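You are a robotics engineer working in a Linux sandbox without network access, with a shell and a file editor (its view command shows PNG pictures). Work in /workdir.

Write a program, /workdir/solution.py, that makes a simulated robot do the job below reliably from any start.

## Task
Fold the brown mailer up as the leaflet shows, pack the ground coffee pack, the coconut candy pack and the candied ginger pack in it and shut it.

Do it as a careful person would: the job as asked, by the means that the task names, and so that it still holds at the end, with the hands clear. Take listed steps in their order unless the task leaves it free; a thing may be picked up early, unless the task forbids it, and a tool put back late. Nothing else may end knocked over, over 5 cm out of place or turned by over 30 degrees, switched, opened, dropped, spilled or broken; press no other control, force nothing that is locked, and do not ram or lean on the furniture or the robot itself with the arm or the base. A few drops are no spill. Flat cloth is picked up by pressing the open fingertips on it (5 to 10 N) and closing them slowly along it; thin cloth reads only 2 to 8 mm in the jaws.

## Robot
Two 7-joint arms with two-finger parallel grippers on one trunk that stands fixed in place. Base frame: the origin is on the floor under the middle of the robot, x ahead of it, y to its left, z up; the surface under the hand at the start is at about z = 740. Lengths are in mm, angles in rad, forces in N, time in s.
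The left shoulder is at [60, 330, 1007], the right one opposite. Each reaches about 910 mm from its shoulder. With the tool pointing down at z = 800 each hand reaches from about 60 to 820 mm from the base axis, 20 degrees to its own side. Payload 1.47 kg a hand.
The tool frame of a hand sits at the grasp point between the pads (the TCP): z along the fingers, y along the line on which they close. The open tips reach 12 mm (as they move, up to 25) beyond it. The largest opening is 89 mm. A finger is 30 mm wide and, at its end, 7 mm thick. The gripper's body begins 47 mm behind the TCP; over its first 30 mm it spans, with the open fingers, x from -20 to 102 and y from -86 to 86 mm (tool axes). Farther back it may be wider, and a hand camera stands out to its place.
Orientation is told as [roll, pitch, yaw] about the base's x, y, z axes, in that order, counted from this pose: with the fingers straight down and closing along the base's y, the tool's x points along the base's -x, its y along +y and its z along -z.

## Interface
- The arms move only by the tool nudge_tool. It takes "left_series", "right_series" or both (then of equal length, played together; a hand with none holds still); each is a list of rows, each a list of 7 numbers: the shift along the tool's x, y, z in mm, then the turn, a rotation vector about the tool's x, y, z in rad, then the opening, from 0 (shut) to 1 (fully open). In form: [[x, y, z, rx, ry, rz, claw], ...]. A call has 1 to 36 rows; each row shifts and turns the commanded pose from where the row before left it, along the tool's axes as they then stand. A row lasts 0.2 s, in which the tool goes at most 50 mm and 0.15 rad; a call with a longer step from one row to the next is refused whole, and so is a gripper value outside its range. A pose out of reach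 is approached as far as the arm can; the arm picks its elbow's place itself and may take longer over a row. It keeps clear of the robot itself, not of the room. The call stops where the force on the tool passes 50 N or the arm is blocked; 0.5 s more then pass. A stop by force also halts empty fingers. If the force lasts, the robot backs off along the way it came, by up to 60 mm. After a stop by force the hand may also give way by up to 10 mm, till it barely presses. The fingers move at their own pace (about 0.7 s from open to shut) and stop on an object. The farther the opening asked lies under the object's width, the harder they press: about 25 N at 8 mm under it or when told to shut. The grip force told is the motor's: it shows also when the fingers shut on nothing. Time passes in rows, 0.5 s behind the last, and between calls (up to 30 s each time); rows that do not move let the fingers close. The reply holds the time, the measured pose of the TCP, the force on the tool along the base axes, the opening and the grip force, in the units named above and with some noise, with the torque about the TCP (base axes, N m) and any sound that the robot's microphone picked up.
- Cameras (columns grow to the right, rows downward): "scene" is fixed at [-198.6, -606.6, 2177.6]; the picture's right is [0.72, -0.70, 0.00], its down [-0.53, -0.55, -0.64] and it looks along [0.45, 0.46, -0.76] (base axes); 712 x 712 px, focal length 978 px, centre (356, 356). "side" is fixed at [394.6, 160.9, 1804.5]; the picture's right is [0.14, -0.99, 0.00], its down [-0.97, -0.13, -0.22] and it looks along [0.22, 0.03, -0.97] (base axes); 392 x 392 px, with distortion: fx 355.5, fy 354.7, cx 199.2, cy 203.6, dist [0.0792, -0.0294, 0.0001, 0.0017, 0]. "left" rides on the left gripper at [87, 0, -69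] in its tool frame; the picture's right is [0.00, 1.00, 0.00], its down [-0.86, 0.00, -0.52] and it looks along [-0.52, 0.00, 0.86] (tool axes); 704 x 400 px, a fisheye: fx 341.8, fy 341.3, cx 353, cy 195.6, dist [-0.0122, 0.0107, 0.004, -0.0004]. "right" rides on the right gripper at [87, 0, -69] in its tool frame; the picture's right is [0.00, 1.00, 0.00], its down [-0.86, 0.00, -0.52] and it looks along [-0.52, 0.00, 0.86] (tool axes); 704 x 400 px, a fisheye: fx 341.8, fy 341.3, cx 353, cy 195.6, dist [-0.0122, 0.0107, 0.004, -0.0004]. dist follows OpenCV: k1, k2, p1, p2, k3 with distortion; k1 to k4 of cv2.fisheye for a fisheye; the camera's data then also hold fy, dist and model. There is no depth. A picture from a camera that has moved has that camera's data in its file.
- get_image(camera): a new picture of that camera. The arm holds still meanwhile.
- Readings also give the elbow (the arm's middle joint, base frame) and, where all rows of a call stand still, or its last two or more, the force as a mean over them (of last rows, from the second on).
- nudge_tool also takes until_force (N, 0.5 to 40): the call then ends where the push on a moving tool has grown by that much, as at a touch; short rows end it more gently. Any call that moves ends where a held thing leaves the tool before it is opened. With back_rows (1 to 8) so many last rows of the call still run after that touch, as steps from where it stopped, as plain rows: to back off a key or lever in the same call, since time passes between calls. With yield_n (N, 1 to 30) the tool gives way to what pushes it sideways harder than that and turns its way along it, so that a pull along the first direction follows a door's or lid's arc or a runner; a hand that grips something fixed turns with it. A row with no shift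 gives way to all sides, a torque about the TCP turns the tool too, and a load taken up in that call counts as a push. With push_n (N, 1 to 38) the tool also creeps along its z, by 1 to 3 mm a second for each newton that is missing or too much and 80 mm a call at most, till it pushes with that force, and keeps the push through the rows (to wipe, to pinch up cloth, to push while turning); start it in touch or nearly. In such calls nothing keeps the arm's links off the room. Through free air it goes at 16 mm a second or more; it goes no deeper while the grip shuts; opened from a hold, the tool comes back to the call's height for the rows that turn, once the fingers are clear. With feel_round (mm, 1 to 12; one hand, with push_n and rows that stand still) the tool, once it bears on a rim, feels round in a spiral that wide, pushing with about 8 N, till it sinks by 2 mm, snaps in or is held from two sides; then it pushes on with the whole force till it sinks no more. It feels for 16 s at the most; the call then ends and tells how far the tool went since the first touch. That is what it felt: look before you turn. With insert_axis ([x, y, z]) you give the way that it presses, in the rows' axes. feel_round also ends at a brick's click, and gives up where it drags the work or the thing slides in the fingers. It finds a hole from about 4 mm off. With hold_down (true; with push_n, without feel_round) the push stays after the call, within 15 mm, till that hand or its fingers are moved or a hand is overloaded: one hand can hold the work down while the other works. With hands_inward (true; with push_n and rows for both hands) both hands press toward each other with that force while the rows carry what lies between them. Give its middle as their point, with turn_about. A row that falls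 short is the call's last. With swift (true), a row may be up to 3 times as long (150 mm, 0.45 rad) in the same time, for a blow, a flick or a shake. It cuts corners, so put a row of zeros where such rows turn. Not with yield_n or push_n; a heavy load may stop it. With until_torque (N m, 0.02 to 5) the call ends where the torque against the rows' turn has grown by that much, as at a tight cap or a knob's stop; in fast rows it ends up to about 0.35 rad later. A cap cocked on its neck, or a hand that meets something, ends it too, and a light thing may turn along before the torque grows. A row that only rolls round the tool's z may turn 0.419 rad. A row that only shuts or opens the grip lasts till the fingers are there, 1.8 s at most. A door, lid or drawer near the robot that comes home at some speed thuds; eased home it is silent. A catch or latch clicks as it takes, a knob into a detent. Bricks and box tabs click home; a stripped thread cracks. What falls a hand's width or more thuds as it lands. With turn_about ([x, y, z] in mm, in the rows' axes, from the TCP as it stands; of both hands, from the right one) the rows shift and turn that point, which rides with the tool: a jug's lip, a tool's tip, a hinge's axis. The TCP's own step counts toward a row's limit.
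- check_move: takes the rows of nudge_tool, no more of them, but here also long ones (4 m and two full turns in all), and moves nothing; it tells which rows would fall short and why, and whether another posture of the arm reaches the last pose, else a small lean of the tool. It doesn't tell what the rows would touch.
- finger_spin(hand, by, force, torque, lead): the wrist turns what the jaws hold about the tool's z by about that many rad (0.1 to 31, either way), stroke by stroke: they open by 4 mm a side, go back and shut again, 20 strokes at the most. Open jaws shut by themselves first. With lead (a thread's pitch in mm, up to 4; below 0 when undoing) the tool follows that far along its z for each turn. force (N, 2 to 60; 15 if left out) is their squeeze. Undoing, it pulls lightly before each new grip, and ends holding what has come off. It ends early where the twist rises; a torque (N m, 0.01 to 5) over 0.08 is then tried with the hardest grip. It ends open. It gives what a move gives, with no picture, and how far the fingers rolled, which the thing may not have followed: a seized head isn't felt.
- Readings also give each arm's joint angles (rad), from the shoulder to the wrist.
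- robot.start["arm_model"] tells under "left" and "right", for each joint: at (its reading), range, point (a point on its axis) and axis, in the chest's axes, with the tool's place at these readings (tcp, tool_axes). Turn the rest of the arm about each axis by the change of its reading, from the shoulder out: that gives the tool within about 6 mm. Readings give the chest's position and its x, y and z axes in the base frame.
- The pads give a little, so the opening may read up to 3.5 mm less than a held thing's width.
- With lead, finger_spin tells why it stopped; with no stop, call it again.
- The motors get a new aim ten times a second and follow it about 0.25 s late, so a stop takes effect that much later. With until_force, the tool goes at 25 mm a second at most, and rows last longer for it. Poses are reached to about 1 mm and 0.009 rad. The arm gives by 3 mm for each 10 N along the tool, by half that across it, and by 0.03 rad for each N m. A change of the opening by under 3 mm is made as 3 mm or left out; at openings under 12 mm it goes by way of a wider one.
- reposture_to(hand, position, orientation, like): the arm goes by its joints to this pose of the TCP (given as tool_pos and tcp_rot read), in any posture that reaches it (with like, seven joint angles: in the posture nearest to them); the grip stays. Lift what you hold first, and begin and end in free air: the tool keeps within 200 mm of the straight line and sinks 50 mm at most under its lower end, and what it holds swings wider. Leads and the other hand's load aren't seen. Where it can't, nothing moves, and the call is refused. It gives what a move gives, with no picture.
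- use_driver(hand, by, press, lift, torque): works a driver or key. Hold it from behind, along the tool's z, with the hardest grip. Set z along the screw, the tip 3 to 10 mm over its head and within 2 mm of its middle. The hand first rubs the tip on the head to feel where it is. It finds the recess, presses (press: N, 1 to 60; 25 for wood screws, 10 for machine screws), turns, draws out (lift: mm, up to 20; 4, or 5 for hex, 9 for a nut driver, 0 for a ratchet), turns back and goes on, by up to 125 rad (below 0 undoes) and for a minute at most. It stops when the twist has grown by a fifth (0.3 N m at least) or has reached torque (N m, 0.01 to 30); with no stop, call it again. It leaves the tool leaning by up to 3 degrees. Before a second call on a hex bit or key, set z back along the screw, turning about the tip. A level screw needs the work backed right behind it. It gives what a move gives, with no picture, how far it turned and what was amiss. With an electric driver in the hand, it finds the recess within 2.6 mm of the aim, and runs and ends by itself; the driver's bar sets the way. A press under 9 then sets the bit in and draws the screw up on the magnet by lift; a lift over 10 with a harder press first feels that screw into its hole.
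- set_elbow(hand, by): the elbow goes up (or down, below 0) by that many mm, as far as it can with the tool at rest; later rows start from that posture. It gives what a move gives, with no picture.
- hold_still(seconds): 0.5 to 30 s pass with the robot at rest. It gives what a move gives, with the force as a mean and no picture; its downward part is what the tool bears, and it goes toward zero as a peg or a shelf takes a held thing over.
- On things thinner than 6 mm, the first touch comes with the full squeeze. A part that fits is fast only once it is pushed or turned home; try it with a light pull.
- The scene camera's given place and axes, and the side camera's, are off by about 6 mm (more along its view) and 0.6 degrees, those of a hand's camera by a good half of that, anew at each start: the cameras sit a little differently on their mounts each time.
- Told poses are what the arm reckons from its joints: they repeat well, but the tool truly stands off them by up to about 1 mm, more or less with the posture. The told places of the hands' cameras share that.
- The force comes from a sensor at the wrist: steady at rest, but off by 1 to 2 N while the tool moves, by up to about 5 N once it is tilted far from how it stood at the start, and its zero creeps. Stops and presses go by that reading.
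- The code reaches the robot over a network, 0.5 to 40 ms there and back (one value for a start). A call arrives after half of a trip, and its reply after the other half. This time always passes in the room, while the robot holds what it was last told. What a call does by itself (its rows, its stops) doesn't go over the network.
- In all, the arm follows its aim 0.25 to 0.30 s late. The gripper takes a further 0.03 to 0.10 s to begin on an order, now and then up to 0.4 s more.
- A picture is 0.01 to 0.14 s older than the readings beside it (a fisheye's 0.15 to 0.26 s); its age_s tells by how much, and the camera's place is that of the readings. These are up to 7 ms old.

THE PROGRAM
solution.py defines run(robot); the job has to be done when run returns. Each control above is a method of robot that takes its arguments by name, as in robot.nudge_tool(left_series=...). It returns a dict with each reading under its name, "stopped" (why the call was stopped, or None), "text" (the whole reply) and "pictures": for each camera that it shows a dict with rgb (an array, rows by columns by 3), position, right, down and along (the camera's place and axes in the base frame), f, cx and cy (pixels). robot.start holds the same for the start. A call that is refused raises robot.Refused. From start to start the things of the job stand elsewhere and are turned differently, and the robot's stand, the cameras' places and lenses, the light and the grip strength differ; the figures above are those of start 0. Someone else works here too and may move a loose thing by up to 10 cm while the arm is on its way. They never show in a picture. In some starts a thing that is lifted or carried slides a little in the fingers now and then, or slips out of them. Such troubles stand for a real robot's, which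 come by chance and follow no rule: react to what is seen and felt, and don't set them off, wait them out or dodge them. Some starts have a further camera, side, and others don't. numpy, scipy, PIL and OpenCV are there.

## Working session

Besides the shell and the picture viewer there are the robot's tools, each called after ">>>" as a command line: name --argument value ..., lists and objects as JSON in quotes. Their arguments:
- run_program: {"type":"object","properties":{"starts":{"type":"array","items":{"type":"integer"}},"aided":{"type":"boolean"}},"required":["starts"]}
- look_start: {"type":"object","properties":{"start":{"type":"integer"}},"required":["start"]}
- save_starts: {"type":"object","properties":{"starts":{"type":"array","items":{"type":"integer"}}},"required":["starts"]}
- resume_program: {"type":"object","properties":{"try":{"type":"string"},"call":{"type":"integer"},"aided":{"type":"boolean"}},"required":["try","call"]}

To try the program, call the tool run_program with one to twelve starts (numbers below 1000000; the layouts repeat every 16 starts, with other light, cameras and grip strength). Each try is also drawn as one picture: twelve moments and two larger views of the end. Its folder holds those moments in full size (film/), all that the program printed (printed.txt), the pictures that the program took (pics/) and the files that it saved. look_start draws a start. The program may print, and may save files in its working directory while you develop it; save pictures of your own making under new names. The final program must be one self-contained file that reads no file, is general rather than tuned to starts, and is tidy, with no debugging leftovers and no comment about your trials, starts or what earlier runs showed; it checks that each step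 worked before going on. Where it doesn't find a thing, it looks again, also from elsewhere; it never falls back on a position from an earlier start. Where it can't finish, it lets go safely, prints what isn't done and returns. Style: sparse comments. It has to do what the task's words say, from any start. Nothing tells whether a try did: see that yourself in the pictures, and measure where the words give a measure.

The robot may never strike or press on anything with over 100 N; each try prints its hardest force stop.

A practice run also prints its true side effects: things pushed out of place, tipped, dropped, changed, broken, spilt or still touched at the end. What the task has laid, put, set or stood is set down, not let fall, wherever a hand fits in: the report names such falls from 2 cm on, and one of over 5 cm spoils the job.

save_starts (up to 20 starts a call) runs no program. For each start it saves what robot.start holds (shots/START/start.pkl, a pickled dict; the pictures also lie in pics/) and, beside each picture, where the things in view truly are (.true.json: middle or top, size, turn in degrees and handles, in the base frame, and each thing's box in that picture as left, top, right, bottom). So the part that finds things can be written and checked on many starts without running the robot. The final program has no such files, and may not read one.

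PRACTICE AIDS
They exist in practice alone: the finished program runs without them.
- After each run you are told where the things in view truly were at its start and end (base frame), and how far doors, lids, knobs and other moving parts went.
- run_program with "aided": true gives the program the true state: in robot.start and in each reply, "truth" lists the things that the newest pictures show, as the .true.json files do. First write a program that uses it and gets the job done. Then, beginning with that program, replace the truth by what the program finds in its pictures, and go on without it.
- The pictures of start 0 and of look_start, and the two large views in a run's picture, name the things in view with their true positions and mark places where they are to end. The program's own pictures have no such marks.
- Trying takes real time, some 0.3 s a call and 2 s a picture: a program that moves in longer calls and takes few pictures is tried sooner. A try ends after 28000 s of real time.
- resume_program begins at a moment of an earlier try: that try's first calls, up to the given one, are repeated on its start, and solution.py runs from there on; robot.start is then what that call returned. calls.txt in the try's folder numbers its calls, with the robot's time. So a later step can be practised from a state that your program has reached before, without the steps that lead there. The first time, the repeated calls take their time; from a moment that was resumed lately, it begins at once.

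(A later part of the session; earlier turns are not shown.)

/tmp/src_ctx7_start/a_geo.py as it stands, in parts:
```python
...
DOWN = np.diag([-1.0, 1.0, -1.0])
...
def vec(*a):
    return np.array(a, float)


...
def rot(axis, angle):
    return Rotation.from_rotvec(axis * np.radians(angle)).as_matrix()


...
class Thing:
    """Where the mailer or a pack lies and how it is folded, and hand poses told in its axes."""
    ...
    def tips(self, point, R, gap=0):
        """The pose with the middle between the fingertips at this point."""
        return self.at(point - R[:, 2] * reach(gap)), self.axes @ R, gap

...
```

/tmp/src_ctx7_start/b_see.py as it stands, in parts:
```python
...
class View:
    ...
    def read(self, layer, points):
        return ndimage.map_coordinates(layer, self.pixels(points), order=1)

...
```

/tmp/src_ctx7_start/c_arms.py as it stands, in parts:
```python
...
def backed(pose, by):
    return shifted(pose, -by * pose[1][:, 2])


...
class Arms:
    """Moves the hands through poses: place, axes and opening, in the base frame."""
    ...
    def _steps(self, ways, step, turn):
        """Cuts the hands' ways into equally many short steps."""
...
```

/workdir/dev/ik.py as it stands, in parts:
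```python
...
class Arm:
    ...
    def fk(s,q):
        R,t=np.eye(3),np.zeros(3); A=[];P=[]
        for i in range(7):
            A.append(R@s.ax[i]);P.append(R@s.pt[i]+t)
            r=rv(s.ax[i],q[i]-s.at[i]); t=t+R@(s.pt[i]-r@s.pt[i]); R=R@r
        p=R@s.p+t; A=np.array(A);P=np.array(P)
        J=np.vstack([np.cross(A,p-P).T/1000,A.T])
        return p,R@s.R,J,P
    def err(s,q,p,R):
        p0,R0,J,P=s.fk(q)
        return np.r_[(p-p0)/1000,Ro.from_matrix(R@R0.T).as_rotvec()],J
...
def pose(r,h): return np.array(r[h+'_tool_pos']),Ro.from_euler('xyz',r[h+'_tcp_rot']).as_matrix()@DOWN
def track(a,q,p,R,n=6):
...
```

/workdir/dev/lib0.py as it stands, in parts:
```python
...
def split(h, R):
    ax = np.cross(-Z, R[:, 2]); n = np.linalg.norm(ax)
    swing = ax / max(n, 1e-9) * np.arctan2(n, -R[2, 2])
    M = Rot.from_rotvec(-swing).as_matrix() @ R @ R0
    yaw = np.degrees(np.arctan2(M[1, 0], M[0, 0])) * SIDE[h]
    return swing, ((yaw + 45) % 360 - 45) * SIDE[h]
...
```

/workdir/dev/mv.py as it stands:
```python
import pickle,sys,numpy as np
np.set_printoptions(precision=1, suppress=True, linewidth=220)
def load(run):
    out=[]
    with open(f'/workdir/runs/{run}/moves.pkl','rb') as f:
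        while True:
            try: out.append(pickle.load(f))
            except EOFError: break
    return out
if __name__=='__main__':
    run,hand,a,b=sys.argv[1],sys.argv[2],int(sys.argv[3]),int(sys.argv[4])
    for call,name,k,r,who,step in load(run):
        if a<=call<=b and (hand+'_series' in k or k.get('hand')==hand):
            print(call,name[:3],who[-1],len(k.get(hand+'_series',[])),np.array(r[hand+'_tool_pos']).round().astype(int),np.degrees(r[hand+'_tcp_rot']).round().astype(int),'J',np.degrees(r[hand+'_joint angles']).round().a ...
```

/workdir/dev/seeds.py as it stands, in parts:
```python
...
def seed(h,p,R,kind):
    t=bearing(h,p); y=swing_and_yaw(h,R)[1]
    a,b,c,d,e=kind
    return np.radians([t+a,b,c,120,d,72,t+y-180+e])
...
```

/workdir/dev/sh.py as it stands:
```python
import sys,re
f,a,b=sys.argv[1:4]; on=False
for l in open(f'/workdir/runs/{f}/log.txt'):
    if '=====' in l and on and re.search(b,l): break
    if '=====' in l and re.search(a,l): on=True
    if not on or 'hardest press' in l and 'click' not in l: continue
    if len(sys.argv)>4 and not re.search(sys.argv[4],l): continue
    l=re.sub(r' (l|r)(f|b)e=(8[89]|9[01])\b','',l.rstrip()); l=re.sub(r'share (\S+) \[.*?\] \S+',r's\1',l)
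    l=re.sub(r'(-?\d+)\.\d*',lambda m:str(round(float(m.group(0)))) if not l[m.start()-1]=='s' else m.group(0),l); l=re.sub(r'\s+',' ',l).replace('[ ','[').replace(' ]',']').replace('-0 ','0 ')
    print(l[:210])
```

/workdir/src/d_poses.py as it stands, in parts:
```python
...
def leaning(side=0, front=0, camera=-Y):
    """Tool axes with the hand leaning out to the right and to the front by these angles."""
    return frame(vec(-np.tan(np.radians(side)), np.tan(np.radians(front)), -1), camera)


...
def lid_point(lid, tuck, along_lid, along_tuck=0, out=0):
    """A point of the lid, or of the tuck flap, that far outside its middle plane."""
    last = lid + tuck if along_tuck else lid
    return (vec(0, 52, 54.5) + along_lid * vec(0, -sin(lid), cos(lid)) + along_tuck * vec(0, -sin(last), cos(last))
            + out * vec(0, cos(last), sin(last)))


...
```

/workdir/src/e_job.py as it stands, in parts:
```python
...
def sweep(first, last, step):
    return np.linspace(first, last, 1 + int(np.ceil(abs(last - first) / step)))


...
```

```bash
cd /workdir; cp /tmp/src_ctx7_start/*.py src/; cat > /tmp/t.py <<'E'
import sys; sys.path.insert(0,'/workdir/dev')
from mock import *
from seeds import seed
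a=ik.Arm('right'); h='right'
def way(box,side,cam,u0):
    R0=leaning(side,camera=cam)
    on=lambda lid,tuck,r=28: box.tips(u0*X+lid_point(lid,tuck,99,r),rot(X,lid+tuck)@R0,3)
    look=(vec(max(box.origin[0]+25-110,240),-170,980),DOWN,0)
    P=[look,backed(on(0,0),90),on(0,0)]+[on(-t/7.5,t) for t in sweep(0,112,7)]+[on(t/3-15,112-t) for t in sweep(0,45,5)]+[backed(on(0,67),70),look]
    A=Arms.__new__(Arms); A.aim={h:look}
    return look,A._steps({h:P},40,0.13)[h]
def run(look,W,kind,show=False):
    p,R=look[:2]; q=ik.track(a,np.clip(seed(h,p,R,kind),a.lim[:,0],a.lim[:,1]),p,R,40); Q=[q]; err=0
    for P in W:
        q=ik.track(a,q,*P[:2],10); Q.append(q); e=a.err(q,*P[:2])[0]; err=max(err,np.linalg.norm(e[:3])*1000+100*np.linalg.norm(e[3:]))
    Q=np.array(Q); m=np.degrees(np.minimum(Q-a.lim[:,0],a.lim[:,1]-Q).min(0))
    if show:
        for q in Q[::5]: print(np.degrees(q).round().astype(int),a.fk(q)[3][3].round(),a.fk(q)[3][4].round())
    return f'E{err:.0f}' if err>2 else ''.join(str(i+1) for i in range(7) if m[i]<6)+f'/{np.degrees(np.abs(np.diff(Q,axis=0)).max()):.0f}'
if __name__=='__main__':
  for side,cam in ((45,-X),(55,-X),(62,-X)):
    for x in (470,530,606):
        look,W=way(Thing('mailer',x,0,-90),side,cam,10)
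        print(side,x,' '.join(f'{run(look,W,k):8s}' for k in [(0,0,0,0,0),(-90,20,90,-14,14),(-90,30,90,-21,21),(-90,40,90,-28,28),(-85,50,90,-36,35),(-75,65,90,-50,45)]))
  look,W=way(Thing('mailer',470,0,-90),55,-X,10); run(look,W,(-90,40,90,-28,28),1)
E
python3 /tmp/t.py
```

```text
45 470 E169     /17      /18      /24      6/18     56/63   
45 530 E174     /12      /12      /15      5/29     5/25    
45 606 E179     /10      /10      /13      /27      5/29    
55 470 E176     /11      /11      /11      /17      /13     
55 530 E181     7/11     /10      /9       /12      5/21    
55 606 E186     /10      /10      /10      /9       /21     
62 470 E180     7/10     /10      /10      /10      /19     
62 530 E186     7/11     7/10     /10      /10      /15     
62 606 E191     27/12    27/10    2/10     2/14     2/27    
[ -87   41  126  134  -33   76 -124] [ 111. -496. 1249.] [ 342. -233. 1227.]
[ -89   41  119  133  -26   63 -110] [ 110. -502. 1245.] [ 369. -268. 1207.]
[-84  42 107 132 -13  49 -96] [ 128. -508. 1236.] [ 402. -297. 1170.]
[-74  47  95 128   3  40 -83] [ 168. -520. 1209.] [ 439. -312. 1128.]
[-55  50  83 127   6  26 -81] [ 233. -490. 1189.] [ 447. -239. 1067.]
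[-59  53  84 143  -4  -6 -97] [ 227. -506. 1180.] [ 368. -227. 1021.]
[ -49   61   70  150  -21  -38 -119] [ 270. -498. 1136.] [ 319. -211.  939.]
[ -39   76   54  142  -46  -57 -140] [ 313. -482. 1046.] [ 315. -199.  838.]
[ -40   74   56  145  -42  -56 -139] [ 309. -484. 1059.] [ 306. -199.  854.]
[ -46   65   65  152  -26  -48 -128] [ 285. -493. 1113.] [ 296. -206.  911.]
[ -79   44   86  166  -28  -28 -116] [ 150. -521. 1217.] [ 263. -285.  983.]
[-107   44  125  158  -33   24 -111] [  47. -515. 1240.] [ 289. -294. 1113.]
[ -99   37  132  139  -28   65 -126] [  76. -484. 1261.] [ 327. -243. 1214.]
```

```bash
cd /workdir; ls runs/051_start1 | grep -v pkl; ls runs/051_start1/film; python3 - <<'E'
import json,glob
for s in (0,1,6):
    t=json.load(open(glob.glob(f'/workdir/shots/{s}/pics/*scene.true.json')[0]))
    t=t['things'] if isinstance(t,dict) else t
    print(s,[(x['name'],x.get('centre'),x.get('size')) for x in t if 'mailer' not in x['name'] and 'pack' not in x['name']])
E
```

```text
calls.txt
film
film.png
log.txt
pics
printed.txt
solution.py
00_0s.png
01_31s.png
02_68s.png
03_93s.png
04_127s.png
05_194s.png
06_247s.png
07_332s.png
08_419s.png
09_519s.png
10_679s.png
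11_697s.png
0 []
1 [('leaflet', [768.0, 57.0, 873.0], [420.0, 193.0, 265.0])]
6 []
```

View /workdir/runs/051_start1/film/07_332s.png

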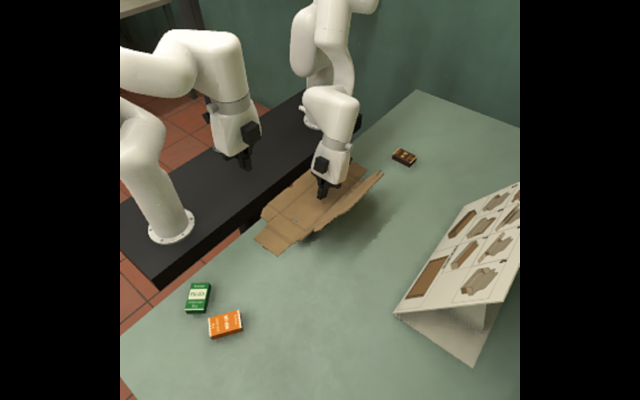

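View /workdir/runs/051_start1/film/11_697s.png

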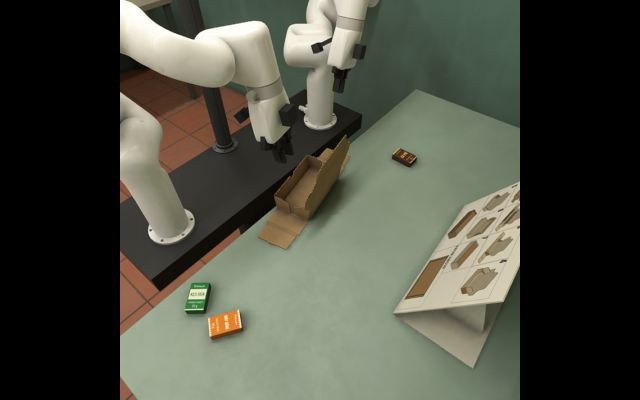

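```bash
cd /workdir; python3 dev/mv.py 051_start1 right 114 121;  python3 dev/mv.py 051_start1 right 198 243 | grep -v views; cat > /tmp/a.py <<'E'
import sys; sys.path.insert(0,'/workdir/dev')
from ik import *
a=Arm('right')
for c,n,k,r,w,s in load('051_start1'):
    if 'right_series' in k and r['right_tool_pos'][0]<215:
        p,R,J,P=a.fk(np.array(r['right_joint angles'])); print(c,p.round(),'E',P[3].round(),'J5',P[4].round(),'J7',(p-247*R[:,2]).round(), 'OUT' in r['text'] or 'out of' in r['text'])
E
python3 /tmp/a.py
```

```text
114 nud views:747 1 [ 257 -170  980] [0 0 0] J [  48  -46   -8  152   -6   74 -135] E [ -51 -465 1248]  
116 nud reach_under_front:954 9 [162 -35 772] [  0 -30  -1] J [  6 -11  80 161 -47  27 -50] E [   9 -283 1296]  
117 nud feel:507 5 [183 -34 738] [  0 -30   0] J [ 12  19  65 155 -83  46 -29] E [ 160 -260 1278]  
118 nud start_back:974 36 [285 -35 879] [  0 -30   0] J [ 28 -22  35 157 -29  30 -93] E [ -17 -337 1293]  
119 nud start_back:974 2 [285 -35 879] [  0 -30   0] J [ 28 -22  35 157 -29  30 -93] E [ -17 -337 1293]  
120 nud start_back:975 17 [163 -34 772] [  0 -30   0] J [-11  13  94 158 -70  46 -36] E [ 131 -291 1293]  
121 nud start_back:976 14 [ 390 -341 1020] [  0   0 -45] J [-84  81 131 129 -55 114 -80] E [ 128 -609 1083]  
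198 rep untwist:501 0 [ 240 -170  980] [0 0 0] J [  43  -49   -1  154   -1   75 -138] E [ -76 -457 1239]  
201 nud reach_under_front:954 8 [162 -37 773] [  0 -30   1] J [  5 -23  86 164 -22  19 -69] E [ -56 -286 1277]  
202 nud feel:507 4 [162 -38 772] [  0 -30   1] J [  5 -23  86 164 -22  19 -69] E [ -55 -287 1277]  OUT
206 nud release:543 1 [162 -38 773] [  0 -30   1] J [  5 -23  86 164 -22  19 -69] E [ -56 -287 1278]  
207 nud jaws:511 4 [162 -38 773] [  0 -30   1] J [  5 -23  86 164 -22  19 -69] E [ -55 -287 1277]  
208 nud release:546 3 [133 -38 824] [  0 -30   0] J [ 37 -28  61 164 -11  34 -77] E [ -59 -363 1277]  
209 nud back_off:555 8 [133 -38 980] [  0 -30   0] J [ 53 -45  38 151  -4  63 -96] E [ -73 -453 1242]  
217 rep untwist:501 0 [ 241 -170  980] [0 0 0] J [  49  -49   -6  154   -4   75 -134] E [ -60 -474 1238]  
223 rep untwist:501 0 [ 239 -170  980] [0 0 0] J [  43  -49   -1  154   -1   75 -137] E [ -75 -458 1239]  
235 rep untwist:501 0 [ 240 -169  980] [0 0 0] J [  43  -49   -1  154   -1   75 -137] E [ -74 -459 1240]  
238 nud reach_under_front:954 8 [163 -36 773] [  0 -30   0] J [  4 -23  86 164 -23  20 -68] E [ -53 -285 1279]  
239 nud feel:507 5 [184 -36 737] [  0 -30   0] J [-21 -28 107 163 -25   8 -67] E [ -62 -229 1259]  
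240 nud fold_front:989 36 [278 -34 787] [  0 -30   0] J [-25 -21  89 160 -36  10 -79] E [ -14 -236 1280]  
241 nud fold_front:989 31 [278 -34 787] [  0 -30   0] J [-25 -21  89 160 -36   9 -79] E [ -14 -236 1280]  
242 nud fold_front:990 14 [216 -36 787] [  0 -30   0] J [ -2 -21  79 163 -30  16 -74] E [ -35 -275 1282]  
243 nud fold_front:991 12 [ 391 -340 1021] [  0   0 -45] J [  17  -30  -15  135   -8   74 -129] E [ -33 -372 1286]  
116 [162. -35. 772.] E [   9. -283. 1297.] J5 [  80.  -93. 1010.] J7 [ 39. -34. 986.] False
117 [184. -35. 738.] E [ 161. -260. 1278.] J5 [118. -70. 985.] J7 [ 60. -33. 952.] False
120 [163. -34. 772.] E [ 131. -291. 1294.] J5 [  93.  -78. 1017.] J7 [ 40. -33. 986.] False
164 [163. -38. 773.] E [ -14. -287. 1292.] J5 [  76. -102. 1008.] J7 [ 38. -39. 986.] False
165 [163. -39. 772.] E [ -14. -286. 1292.] J5 [  77. -102. 1007.] J7 [ 39. -40. 985.] True
169 [163. -38. 772.] E [ -14. -286. 1292.] J5 [  77. -102. 1007.] J7 [ 39. -40. 985.] False
170 [163. -38. 772.] E [ -14. -286. 1292.] J5 [  77. -102. 1007.] J7 [ 39. -40. 985.] False
171 [134. -38. 824.] E [ -36. -362. 1287.] J5 [  32. -112. 1050.] J7 [  10.  -40. 1038.] False
172 [134. -39. 980.] E [ -55. -457. 1250.] J5 [   7. -116. 1191.] J7 [   9.  -40. 1193.] False
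201 [163. -37. 773.] E [ -56. -288. 1278.] J5 [  62. -108. 1000.] J7 [ 38. -37. 987.] False
202 [162. -38. 772.] E [ -55. -288. 1278.] J5 [  63. -109.  999.] J7 [ 39. -38. 986.] True
206 [162. -38. 772.] E [ -55. -288. 1278.] J5 [  63. -109.  999.] J7 [ 39. -38. 986.] False
207 [162. -38. 772.] E [ -55. -288. 1278.] J5 [  63. -109.  999.] J7 [ 39. -38. 986.] False
208 [133. -37. 824.] E [ -59. -363. 1278.] J5 [  24. -112. 1046.] J7 [   9.  -38. 1038.] False
209 [134. -38. 981.] E [ -74. -453. 1243.] J5 [   3. -114. 1190.] J7 [  10.  -39. 1194.] False
238 [163. -36. 773.] E [ -54. -286. 1279.] J5 [  63. -106. 1001.] J7 [ 38. -35. 986.] False
239 [184. -36. 737.] E [ -63. -229. 1259.] J5 [  87. -107.  966.] J7 [ 61. -37. 951.] False
```

```bash
cd /workdir; python3 dev/sh.py 051_start4 "left side" "right side" | head -48; echo; python3 dev/sh.py 051_start13 "left side" "right side"
```

```text
[308] ===== fold the left side t=526 edge 427 clicks 0
[310] pinch:932 t=530 r:[100 4 25] F[-1 0 0] w40
[326] look26 mailer x1 s0.89 f=90 b=84 ERR [0 0] 0 TRUE f=93 b=82 tilt 0
[327] carry:944 t=548 r:[99 5 14] F[0 -2 11] w3
[331] look27 mailer x1 s0.78 f=90 b=84 ERR [0 0] 0 TRUE f=93 b=82 tilt 0
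[333] curl_side:1060 t=554 l:[-240 -35 -30] F[1 0 1] w0 r:[98 4 14] F[0 -2 11] w3
[334] curl_side:1061 t=562 l:[-109 -4 96] F[0 0 1] w0 r:[98 4 14] F[0 0 10] w3
[336] curl_side:1062 t=571 l:[-76 -3 60] F[-4 -2 11] w0 r:[99 4 14] F[0 0 10] w3
[337] curl_side:1063 t=575 l:[-89 -4 63] F[1 0 2] w60 r:[99 4 13] F[0 0 11] w3
[338] curl_side:1065 t=578 l:[-90 -3 31] F[1 0 3] w38 r:[99 4 14] F[0 0 11] w3
[339] stop: stopped in row 6 (left hand): the held thing left the tool; the commanded pose is now the
[340] roll_side:1036 t=581 l:[-88 -3 18] F[-1 0 1] w34 r:[100 4 14] F[1 1 -1] w3
[341] roll_side:1037 t=582 l:[-96 -2 18] F[-2 0 1] w17 r:[99 4 14] F[2 0 0] w3
[342] roll_side:1038 t=584 l:[-99 -2 24] F[-2 0 3] w10 r:[99 4 14] F[3 1 0] w4
[343] roll_side:1039 t=586 l:[-102 -2 19] F[-3 0 7] w16 r:[99 4 14] F[2 0 0] w3
[351] press:528 t=596 l:[-99 0 64] F[0 0 1] w0 r:[99 4 14] F[-1 0 1] w3
[361] TROUBLE the tab did not click ['roll_side:1050']
[364] truth [474 18] -78 f=93 b=82 lbe=87 lo=52 lt=44 li=61 [('cof', -388, 106, 11, 0), ('coc', 434, -71, 11, 15), ('gin', 455, 32, 11, 0)]
[378] look28 mailer x2 s0.88 f=90 b=83 lo=55 lt=39 li=65 ERR [1 3] -1 TRUE lbe=87 lo=52 lt=44 li=61 rbe=86 tilt 0
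[380] pinch:932 t=626 r:[100 3 24] F[0 0 0] w40
[396] look29 mailer x1 s0.88 f=90 b=90 lo=50 lt=49 li=58 ERR [1 -2] 0 TRUE f=93 b=90 tilt 0
[397] carry:944 t=643 r:[97 3 14] F[3 0 13] w3
[401] look30 mailer x1 s0.89 f=90 b=90 lo=50 lt=47 li=58 ERR [2 -3] 0 TRUE f=93 b=90 tilt 0
[403] roll_side:1031 t=649 l:[-110 -3 42] F[0 0 1] w64 r:[96 2 14] F[3 0 12] w3
[404] roll_side:1032 t=653 l:[-85 -3 48] F[-1 0 0] w54 r:[96 2 14] F[4 0 11] w3
[405] stop: stopped in row 12 (left hand): the held thing left the tool; the commanded pose is now the
[406] roll_side:1036 t=658 l:[-90 -3 17] F[-3 0 2] w32 r:[97 2 14] F[2 0 0] w3
[407] stop: stopped in row 4 (left hand): the held thing left the tool; the commanded pose is now the
[408] roll_side:1037 t=660 l:[-96 -2 18] F[-2 0 0] w17 r:[98 2 14] F[2 0 0] w3
[409] roll_side:1038 t=662 l:[-100 -3 23] F[-3 0 2] w10 r:[98 2 14] F[3 0 -1] w4
[410] roll_side:1039 t=664 l:[-102 -1 20] F[-4 -1 6] w15 r:[99 2 14] F[4 2 -1] w3
[418] press:528 t=674 l:[-99 0 64] F[1 0 1] w0 r:[98 2 14] F[-1 -1 0] w3
[429] TROUBLE the tab did not click ['roll_side:1050']
[432] truth [475 18] -79 f=93 b=90 lbe=87 lo=41 lt=28 li=71 [('cof', -390, 98, 11, 1), ('coc', 435, -65, 11, 16), ('gin', 454, 38, 11, 1)]
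[446] look31 mailer x2 s0.86 f=90 b=83 lo=44 lt=37 li=59 ERR [1 2] 0 TRUE lbe=87 lo=42 lt=28 li=71 rbe=86 tilt 0
[448] pinch:932 t=704 r:[100 3 24] F[-1 0 0] w40
[464] look32 mailer x1 s0.87 f=90 b=90 lo=39 lt=43 li=59 ERR [1 -1] 0 TRUE f=93 b=90 tilt 0
[465] carry:944 t=722 r:[97 4 14] F[2 0 10] w3
[469] look33 mailer x1 s0.87 f=90 b=90 lo=39 lt=43 li=59 ERR [1 -2] 0 TRUE f=93 b=90 tilt 0
[471] roll_side:1031 t=728 l:[-112 -3 43] F[-3 -1 4] w65 r:[96 4 14] F[2 1 10] w3
[472] roll_side:1032 t=732 l:[-84 0 57] F[-4 0 19] w41 r:[100 4 14] F[6 1 10] w3
[473] stop: stopped in row 7 (left hand): the force on the tool passed its limit at 52 N (the readings
[473] TROUBLE stopped in row 7 (left hand): the force on the tool passed its limit at 52 N (the readings are from after the stop); the commanded pose is now the measured one ['roll_side:1036', 'go:492', 'moved:
[476] truth [477 15] -79 f=93 b=90 lo=64 lt=60 li=58 [('cof', -393, 99, 10, 1), ('coc', 431, -69, 10, 16), ('gin', 451, 35, 10, 1)]

[274] ===== fold the left side t=494 edge 433 clicks 0
[276] pinch:932 t=499 r:[100 4 25] F[0 0 0] w40
[291] look24 mailer x1 s0.90 f=90 b=85 ERR [1 -2] 0 TRUE f=93 b=84 tilt 0
[292] carry:944 t=516 r:[87 8 13] F[2 -3 14] w3
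[296] look25 mailer x1 s0.84 f=90 b=85 ERR [0 -2] 0 TRUE f=93 b=84 tilt 0
[298] curl_side:1060 t=522 l:[-239 -35 -30] F[0 -1 0] w0 r:[97 4 13] F[2 -4 15] w3
[299] curl_side:1061 t=530 l:[-109 -4 96] F[0 -1 0] w0 r:[97 5 12] F[2 -2 14] w3
[301] curl_side:1062 t=539 l:[-77 -2 60] F[-4 -3 10] w0 r:[97 5 12] F[1 -1 12] w3
[302] curl_side:1063 t=544 l:[-90 -2 63] F[0 0 1] w60 r:[97 6 12] F[1 -2 13] w3
[303] curl_side:1065 t=547 l:[-92 -2 31] F[-1 0 2] w39 r:[97 6 13] F[1 -2 13] w3
[304] stop: stopped in row 6 (left hand): the held thing left the tool; the commanded pose is now the
[305] roll_side:1036 t=550 l:[-89 -1 18] F[-3 0 3] w33 r:[99 5 13] F[2 0 0] w3
[306] roll_side:1037 t=551 l:[-96 -2 18] F[-3 -1 0] w19 r:[99 6 13] F[2 0 1] w3
[307] roll_side:1038 t=553 l:[-100 -1 24] F[-4 0 2] w10 r:[99 5 13] F[4 -1 1] w3
[308] roll_side:1039 t=555 l:[-103 0 19] F[-5 0 5] w16 r:[99 5 13] F[4 -1 2] w3
[312] note: ['heard: click']
[316] press:528 t=565 l:[-98 0 64] F[0 -1 0] w0 r:[98 5 13] F[0 0 1] w3
[331] look26 mailer x2 s0.83 f=90 b=89 lo=88 lt=90 li=90 ERR [1 1] 0 TRUE lo=90 lt=92 li=88 rbe=84 tilt 0
[331] bend left outer 90 want 90 true 90 age 0
[334] truth [479 19] -78 f=93 b=84 lo=90 lt=92 li=88 rbe=84 [('cof', -305, 156, 11, 62), ('coc', 432, -65, 11, 21), ('gin', 456, 33, 11, 1)]
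```

```bash
cd /workdir; cat > dev/fz.py <<'E'
import sys,pickle,glob; sys.path.insert(0,'/workdir/dev')
from mv import load
from ik import np,pose
G={}; exec(open('/workdir/src/a_geo.py').read(),G)
run,a,b=sys.argv[1],int(sys.argv[2]),int(sys.argv[3]); x,y,yaw=map(float,sys.argv[4:7]); box=G['Thing']('mailer',x,y,yaw)
for c,n,k,r,w,s in load(run):
    if a<=c<=b and n=='nudge_tool':
        t=''
        for h in ('left','right'):
            p,R=pose(r,h); g=r[h+'_gripper_width']
            if p[2]<900: t+=f" {h[0]}{'*' if h+'_series' in k else ':'}{box.axes.T@(p+R[:,2]*G['reach'](g)-box.origin)} F{box.axes.T@np.array(r[h+'_wrist_force'])} w{g} g{r[h+'_grip_force']:.0f}"
        print(c,w[-1],' '.join(t.split()),'CLICK' if 'click' in r['text'] else '',(r['stopped'] or '')[:60])
E
python3 dev/fz.py 051_start4 311 360 474 18 -78; echo; python3 dev/fz.py 051_start13 306 322 479 19 -78;  for r in 047_start7 048_start0 048_start9 051_start6 051_start8; do echo $r; python3 dev/sh.py $r "left side" "right side" "carry|roll_side|click|TRUE|stop" | head -13; done
```

```text
311 jaws:511 r*[97.7 0.7 24. ] F[-0.7 -0.1 -0.8] w3.2 g25  
312 bear:523 r*[97.2 1. 24. ] F[-0.5 -2.2 7.6] w3.2 g25  
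313 bear:523 r*[96.4 1.4 23.7] F[-0.6 -2.1 14.9] w3.2 g26  
314 bear:523 r*[95.9 1.8 23.3] F[-0.2 -2. 18.7] w3.2 g25  
315 bear:523 r*[96.6 1.9 20.6] F[-0.3 -1.5 17.9] w3.2 g25  
316 bear:523 r*[96.9 1.8 17.1] F[-0.1 0.3 16. ] w3.2 g25  
317 bear:523 r*[97.4 1.7 14.4] F[ 0.5 1.7 17.1] w3.2 g25  
318 bear:523 r*[97.2 1.7 14.3] F[ 0.2 -1.2 22.8] w3.2 g26  
319 bear:523 r*[97.2 1.6 14.2] F[-0.2 3.5 14.6] w3.2 g25  
320 bear:523 r*[97.2 1.5 14.2] F[-0.2 2.2 14.6] w3.2 g25  
321 bear:523 r*[97.3 1.4 14.1] F[-0.5 1.4 12.2] w3.2 g25  
322 bear:523 r*[97.3 1.3 14.1] F[-1.1 3.1 9.7] w3.2 g25  
323 views:743 r:[97.4 1.1 14.1] F[-1.1 2.6 8.9] w3.2 g26  
325 views:747 r:[97.4 1. 14. ] F[-0.9 2.9 10.1] w3.2 g25  
327 carry:944 r*[97.8 2.5 13.8] F[-0.1 -2.2 11.1] w3.2 g25  
328 views:743 r:[97.9 2.6 13.8] F[ 0.2 -3.4 11.9] w3.2 g25  
330 views:747 r:[98. 2.7 13.8] F[ 0.1 -2.3 12.4] w3.2 g25  
332 curl_side:1059 l*[-240.6 -30. 5.4] F[ 0.8 -0.2 0.8] w0.0 g23 r:[98. 2.7 13.7] F[-0.7 -1.1 10. ] w3.2 g26  
333 feel:507 l*[-240.4 -29.8 -30.1] F[1.1 0.1 1. ] w0.0 g23 r:[98. 2.7 13.7] F[-0. -1.6 11.4] w3.2 g25  
334 curl_side:1061 l*[-109.6 -0.6 96.1] F[ 0.4 -0.5 0.9] w0.0 g23 r:[98.3 3. 13.7] F[-0.5 -0.4 10.3] w3.2 g25  
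335 curl_side:1062 l*[-76.7 -0.8 59.5] F[-4.1 -1.9 11. ] w0.0 g22 r:[98.8 3.1 13.5] F[ 0.5 -0.5 10.9] w3.2 g25  
336 curl_side:1062 l*[-76.7 -0.8 59.5] F[-4.2 -2.1 11.1] w0.0 g22 r:[98.8 3.1 13.5] F[ 0.3 -0.2 9.6] w3.2 g25  
337 curl_side:1063 l*[-89. -0.9 63.2] F[ 0.8 -0.2 1.9] w60.5 g1 r:[98.7 3.2 13.4] F[ 0.4 -0.2 10.7] w3.2 g25  
338 curl_side:1065 l*[-90.6 -0.8 30.9] F[ 1.2 -0.5 3.4] w38.0 g0 r:[98.7 3.1 13.8] F[ 0.2 -0. 11.2] w3.2 g24  
339 roll_side:1036 l*[-89.5 -0.8 17.6] F[ 0.9 -0.3 1. ] w33.6 g1 r:[98.8 2.8 13.9] F[-1.1 -0.1 -0.7] w2.8 g25  stopped in row 6 (left hand): the held thing left the tool; 
340 roll_side:1036 l*[-88.2 -0.1 17.6] F[-0.9 -0.5 1.1] w34.0 g1 r:[99.4 3.1 14. ] F[ 0.8 0.7 -0.9] w3.2 g26  
341 roll_side:1037 l*[-95.8 0.3 17.8] F[-1.9 -0.2 0.7] w17.2 g2 r:[99.3 3.1 14. ] F[ 1.8 0.2 -0.3] w3.2 g25  
342 roll_side:1038 l*[-99.3 0.7 23.8] F[-2.3 -0.4 2.6] w9.9 g28 r:[98.7 3.4 14.1] F[ 2.7 0.6 -0.1] w3.7 g25  
343 roll_side:1039 l*[-102.3 1.2 19.4] F[-3.4 -0.2 6.6] w15.6 g28 r:[99.2 2.9 14. ] F[ 1.6 -0.5 0.2] w3.2 g25  
344 bear:523 l*[-102.6 1.2 16.8] F[-3. 0.4 12.7] w16.3 g28 r:[99.2 2.8 14. ] F[ 1.4 1. -0.3] w3.2 g25  
345 bear:523 l*[-102.2 1.3 15.8] F[-4. -1.2 20.8] w16.8 g27 r:[99.2 2.6 14. ] F[ 1.8 -0.4 -0.3] w3.2 g25  
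346 bear:523 l*[-102.3 1.7 15.3] F[-3. 0.7 22.4] w17.7 g26 r:[99.2 2.6 14. ] F[ 1.7 -1. -0.3] w3.2 g25  
347 release:543 l*[-101.6 2.6 17.6] F[-2.7 -0.1 3.8] w16.1 g26 r:[99.4 3. 14. ] F[ 2.6 -0.9 -0.1] w3.2 g25  
348 jaws:511 l*[-101.1 2.5 17.8] F[ 1.5 -0.6 0.4] w33.6 g2 r:[98.5 3.1 13.9] F[-1.7 0.7 -0.1] w3.2 g25  
349 release:546 l*[-90.9 -10.1 74.2] F[ 0.2 -0.1 0.7] w33.6 g0 r:[99. 2.9 13.8] F[-0.2 0. -0.1] w3.2 g24  
350 roll_side:1043 l*[-98.3 2.5 75.1] F[ 0.5 -0.3 0.7] w0.0 g22 r:[98.6 3.1 13.8] F[-0.3 0.3 0.2] w2.8 g25  
351 feel:507 l*[-99.3 3. 63.5] F[ 0.2 -0. 1. ] w0.0 g22 r:[98.9 3.1 13.8] F[-0.7 -0.4 1.1] w2.8 g25  
352 press:530 l*[-98.8 3.2 60.7] F[ 0.7 -0.4 1.7] w0.0 g23 r:[98.9 3.1 13.8] F[-0.6 0.5 0.4] w2.8 g25  
353 bear:523 l*[-96.3 3.2 59.7] F[ 1. -1.7 11.3] w0.0 g22 r:[98.9 2.9 13.8] F[-0.5 0.5 -0.1] w2.8 g25  
354 bear:523 l*[-95.6 3.5 59.6] F[ 1.7 -2.2 17.5] w0.0 g22 r:[98.9 2.9 13.7] F[-0.1 0.4 -0.5] w2.8 g25  
355 bear:523 l*[-94.8 3.4 59.4] F[ 1.9 -1.4 19.6] w0.0 g22 r:[98.9 2.9 13.7] F[-0.2 0. -0.3] w2.8 g26  
356 bear:523 l*[-94.5 3.4 59.3] F[ 1.8 -2.3 21.9] w0.0 g22 r:[98.9 2.9 13.7] F[-0.1 0.3 -0.3] w2.8 g25  
357 bear:523 l*[-93.5 3.6 59.2] F[ 2.2 -1.9 25.9] w0.0 g22 r:[98.9 2.8 13.7] F[-0.2 0.8 -0.2] w3.2 g25  
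358 bear:523 l*[-92.6 3.5 58.8] F[ 2.1 -1.2 29.6] w0.0 g22 r:[98.9 2.8 13.6] F[-0.3 0.7 -0.4] w3.2 g25  
359 bear:523 l*[-91.6 3.4 58.8] F[ 2.6 -2.4 34.1] w0.0 g22 r:[98.9 2.6 13.6] F[-0.4 0.7 -0.4] w3.2 g26  
360 lift:537 l*[-92.2 3.3 59.4] F[ 0.4 -0.4 2.4] w0.0 g22 r:[98.8 3.1 13.6] F[-0.4 0.5 -0.4] w2.8 g25  

306 roll_side:1037 l*[-93.6 -1.2 17.9] F[-2.6 -0.7 -0.4] w19.4 g3 r:[101.2 1.9 12.7] F[ 2.4 -0.5 0.7] w3.0 g25  
307 roll_side:1038 l*[-97.5 -0.2 23.6] F[-3.7 0.3 1.5] w9.9 g28 r:[101.5 1.7 12.9] F[ 4.1 -1. 1.3] w3.4 g25  
308 roll_side:1039 l*[-100.1 0.7 18.9] F[-4.9 0.5 5.4] w16.0 g28 r:[102. 1.4 12.8] F[ 3.9 -0.9 2. ] w3.0 g25  
309 bear:523 l*[-100.1 0.9 16.5] F[-3.4 1.8 8.5] w16.7 g28 r:[102. 1.4 12.7] F[ 3.8 -0.4 0.5] w3.0 g25  
310 bear:523 l*[-100.3 0.9 15.8] F[-6. -0. 20.5] w17.5 g27 r:[102. 1.4 12.7] F[ 4.1 -1.5 2.2] w3.0 g26  
311 bear:523 l*[-100. 1.3 15. ] F[-4.6 0.3 21.2] w18.2 g26 r:[102. 1.3 12.7] F[ 3.9 -0.8 2. ] w3.0 g25  
312 release:543 l*[-99.6 2.8 15.8] F[-4.7 -0.5 2.9] w16.7 g26 r:[102. 1.4 12.8] F[3.8 0.4 0.3] w3.4 g26 CLICK 
313 jaws:511 l*[-99.5 1.4 15.4] F[ 0.1 -0.6 -0.2] w33.4 g0 r:[100.2 1.9 12.7] F[-0.3 -0.3 0.3] w2.7 g25  
314 release:546 l*[-88.1 -11.2 72.9] F[-0.2 -0.4 -0.4] w33.4 g0 r:[100.3 1.8 12.7] F[ 0.1 -0. 0.2] w2.7 g25  
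315 roll_side:1043 l*[-95.8 1.2 75.6] F[-0.1 -0.4 -0.3] w0.0 g22 r:[100.2 1.9 12.7] F[ 0.3 -0.2 0.3] w2.7 g26  
316 feel:507 l*[-95.7 0.8 63.7] F[-0.1 -0.6 -0.3] w0.0 g23 r:[100.2 1.9 12.8] F[-0.2 0. 0.8] w2.7 g25  
317 press:530 l*[-95.5 0.6 60.6] F[-0.1 -1. 0.3] w0.0 g22 r:[100.3 1.8 12.7] F[ 0.3 -0.3 0.3] w2.7 g24  
318 bear:523 l*[-94. 1.3 59.1] F[ 2.1 -0.1 6.8] w0.0 g23 r:[100.3 1.7 12.7] F[-0.1 0.1 0.1] w2.7 g25  
319 bear:523 l*[-93.6 1.5 57. ] F[ 1.3 0.1 13.6] w0.0 g22 r:[100.3 1.6 12.7] F[-0.2 -0.5 1.6] w3.0 g25  
320 bear:523 l*[-93.5 1.5 56.5] F[-0.8 -1.6 19.2] w0.0 g22 r:[100.3 1.5 12.7] F[-0.4 -0. 0.3] w3.0 g25  
321 lift:537 l*[-93.2 1.6 58.4] F[-0.7 -1.4 2.8] w0.0 g22 r:[100.3 1.7 12.7] F[-0.5 0.1 0.6] w2.7 g25  
322 lift:539 l*[-93.9 2.4 86.6] F[ 0.1 -0.7 -0.4] w0.0 g23 r:[100.5 2. 12.8] F[-0.1 -0.3 0.2] w2.7 g25  
047_start7
048_start0
[279] ===== fold the left side t=447 edge 431 clicks 0
[295] look27 mailer x1 s0.88 f=90 b=88 ERR [0 0] 0 TRUE f=93 b=87 tilt 0
[298] carry:899 t=467 r:[95 -24 12] F[-1 3 11] w3 | [458, 19, 742] -78 0 f=93 b=87
[301] look28 mailer x1 s0.80 f=90 b=88 ERR [0 0] 0 TRUE f=93 b=87 tilt 0
[303] roll_side:984 t=472 l:[-240 -35 -30] F[0 0 0] w0 r:[100 2 12] F[1 1 12] w3
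[306] roll_side:985 t=480 l:[-110 -3 97] F[0 0 0] w0 r:[99 2 11] F[0 1 12] w3 | [457, 18, 742] -78 0 lo=86 lt=7 li=6
[310] roll_side:986 t=489 l:[-77 -2 60] F[-5 -3 12] w0 r:[99 2 11] F[1 1 11] w3 | [456, 18, 741] -78 0 lo=90 lt=70 li=23
[313] roll_side:987 t=493 l:[-90 -3 63] F[1 -1 1] w60 r:[99 2 11] F[1 1 11] w3 | [456, 18, 741] -78 0 lo=84 lt=78 li=19
[316] roll_side:989 t=496 l:[-90 -3 31] F[1 -1 3] w39 r:[99 2 12] F[1 1 12] w3 | [456, 18, 741] -78 0 lo=86 lt=76 li=63
[317] stop: stopped in row 6 (left hand): the held thing left the tool; the commanded pose is now the
[320] roll_side:990 t=499 l:[-96 -3 17] F[0 -1 0] w18 r:[99 1 12] F[0 0 12] w3 | [456, 18, 742] -78 0 lo=90 lt=74 li=94
[323] roll_side:991 t=501 l:[-100 -3 23] F[-1 -1 2] w10 r:[100 2 12] F[2 1 12] w3 | [456, 18, 744] -78 2 lo=90 lt=69 li=111
[326] roll_side:992 t=503 l:[-103 -3 17] F[-5 -2 6] w17 r:[99 2 12] F[1 1 12] w3 | [456, 18, 742] -78 0 lo=90 lt=71 li=109
048_start9
[594] ===== fold the left side t=840 edge 379 clicks 0
[610] look46 mailer x1 s0.90 f=90 b=85 ERR [1 -2] 0 TRUE f=93 b=83 tilt 0
[613] carry:899 t=859 r:[85 -19 14] F[2 4 14] w3 | [407, 20, 741] -79 0 f=93 b=83
[616] look47 mailer x1 s0.76 f=90 b=84 ERR [0 -2] 0 TRUE f=93 b=83 tilt 0
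[618] roll_side:984 t=865 l:[-239 -36 -30] F[-2 0 0] w0 r:[97 2 14] F[2 3 13] w3
[621] roll_side:985 t=872 l:[-110 -3 97] F[-2 1 0] w0 r:[97 2 13] F[2 2 14] w3 | [405, 20, 741] -79 0 lo=88 lt=6 li=6
[625] roll_side:986 t=881 l:[-76 -3 60] F[-7 -1 12] w0 r:[97 2 13] F[2 2 13] w3 | [405, 20, 741] -78 0 lo=90 lt=70 li=24
[628] roll_side:987 t=885 l:[-89 -3 63] F[-1 0 1] w60 r:[97 2 13] F[2 2 13] w3 | [404, 20, 741] -78 0 lo=84 lt=78 li=19
[631] roll_side:989 t=888 l:[-91 -3 31] F[-4 1 4] w38 r:[97 2 13] F[2 2 14] w3 | [404, 20, 741] -78 0 lo=86 lt=73 li=65
[634] roll_side:990 t=890 l:[-97 -3 18] F[-4 2 4] w18 r:[98 2 14] F[3 0 14] w3 | [405, 19, 741] -78 0 lo=90 lt=75 li=93
[637] roll_side:991 t=892 l:[-101 -3 22] F[-6 1 3] w10 r:[98 2 14] F[4 2 12] w3 | [404, 19, 744] -78 1 lo=90 lt=68 li=112 rbe=92
[640] roll_side:992 t=893 l:[-104 -3 17] F[-8 0 8] w17 r:[98 1 13] F[3 1 13] w3 | [405, 19, 741] -79 0 lo=90 lt=70 li=110
[650] note: ['heard: click']
051_start6
[353] ===== fold the left side t=591 edge 531 clicks 0
[372] look27 mailer x1 s0.86 f=90 b=85 ERR [2 -1] 0 TRUE f=93 b=83 tilt 0
[373] carry:944 t=614 r:[107 8 14] F[0 -2 13] w3
[377] look28 mailer x1 s0.75 f=90 b=85 ERR [0 0] 0 TRUE f=93 b=84 tilt 0
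[385] stop: stopped in row 7 (left hand): the held thing left the tool; the commanded pose is now the
[386] roll_side:1036 t=647 l:[-88 -2 17] F[-1 0 1] w34 r:[102 5 14] F[1 0 1] w3
[387] roll_side:1037 t=649 l:[-96 -3 18] F[0 0 1] w18 r:[100 5 14] F[0 0 1] w3
[388] roll_side:1038 t=650 l:[-100 -2 24] F[0 0 2] w10 r:[100 5 14] F[1 1 1] w3
[389] note: ['heard: click']
[389] roll_side:1039 t=652 l:[-102 -2 20] F[-1 0 7] w16 r:[101 5 14] F[2 0 1] w3
[413] look29 mailer x2 s0.79 f=90 b=90 lo=86 lt=90 li=90 ERR [1 -1] -1 TRUE lo=90 lt=88 li=91 rbe=86 tilt 0
051_start8
[300] ===== fold the left side t=506 edge 431 clicks 0
[319] look25 mailer x1 s0.89 f=90 b=83 ERR [1 0] 0 TRUE f=93 b=82 lfe=87 tilt 0
[320] carry:944 t=529 r:[60 8 14] F[3 0 11] w3
[324] look26 mailer x1 s0.83 f=90 b=83 ERR [1 -1] 0 TRUE f=93 b=82 tilt 0
[332] roll_side:1036 t=561 l:[-90 -2 17] F[-6 1 6] w32 r:[99 3 14] F[2 -1 12] w3
[333] roll_side:1037 t=563 l:[-97 -2 17] F[-6 1 4] w18 r:[99 3 14] F[2 0 12] w3
[334] roll_side:1038 t=565 l:[-100 -3 22] F[-6 1 4] w10 r:[100 3 14] F[3 -1 13] w3
[335] roll_side:1039 t=566 l:[-103 -2 17] F[-7 1 8] w16 r:[100 3 14] F[4 -1 12] w3
[353] TROUBLE the tab did not click ['roll_side:1050']
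[370] look27 mailer x2 s0.92 f=90 b=82 lo=49 lt=41 li=65 ERR [1 1] 0 TRUE lfe=87 lbe=85 lo=49 lt=43 li=63 rbe=86 tilt 0
[390] look28 mailer x1 s0.90 f=90 b=91 lo=48 lt=49 li=58 ERR [1 -1] 0 TRUE f=93 b=90 tilt 0
[391] carry:944 t=626 r:[98 4 14] F[4 -1 12] w3
[395] look29 mailer x1 s0.92 f=90 b=91 lo=47 lt=48 li=58 ERR [2 -2] 0 TRUE f=93 b=90 tilt 0Traceback (most recent call last):
  File "/workdir/dev/sh.py", line 3, in <module>
    for l in open(f'/workdir/runs/{f}/log.txt'):
             ~~~~^^^^^^^^^^^^^^^^^^^^^^^^^^^^^^
FileNotFoundError: [Errno 2] No such file or directory: '/workdir/runs/047_start7/log.txt'
```

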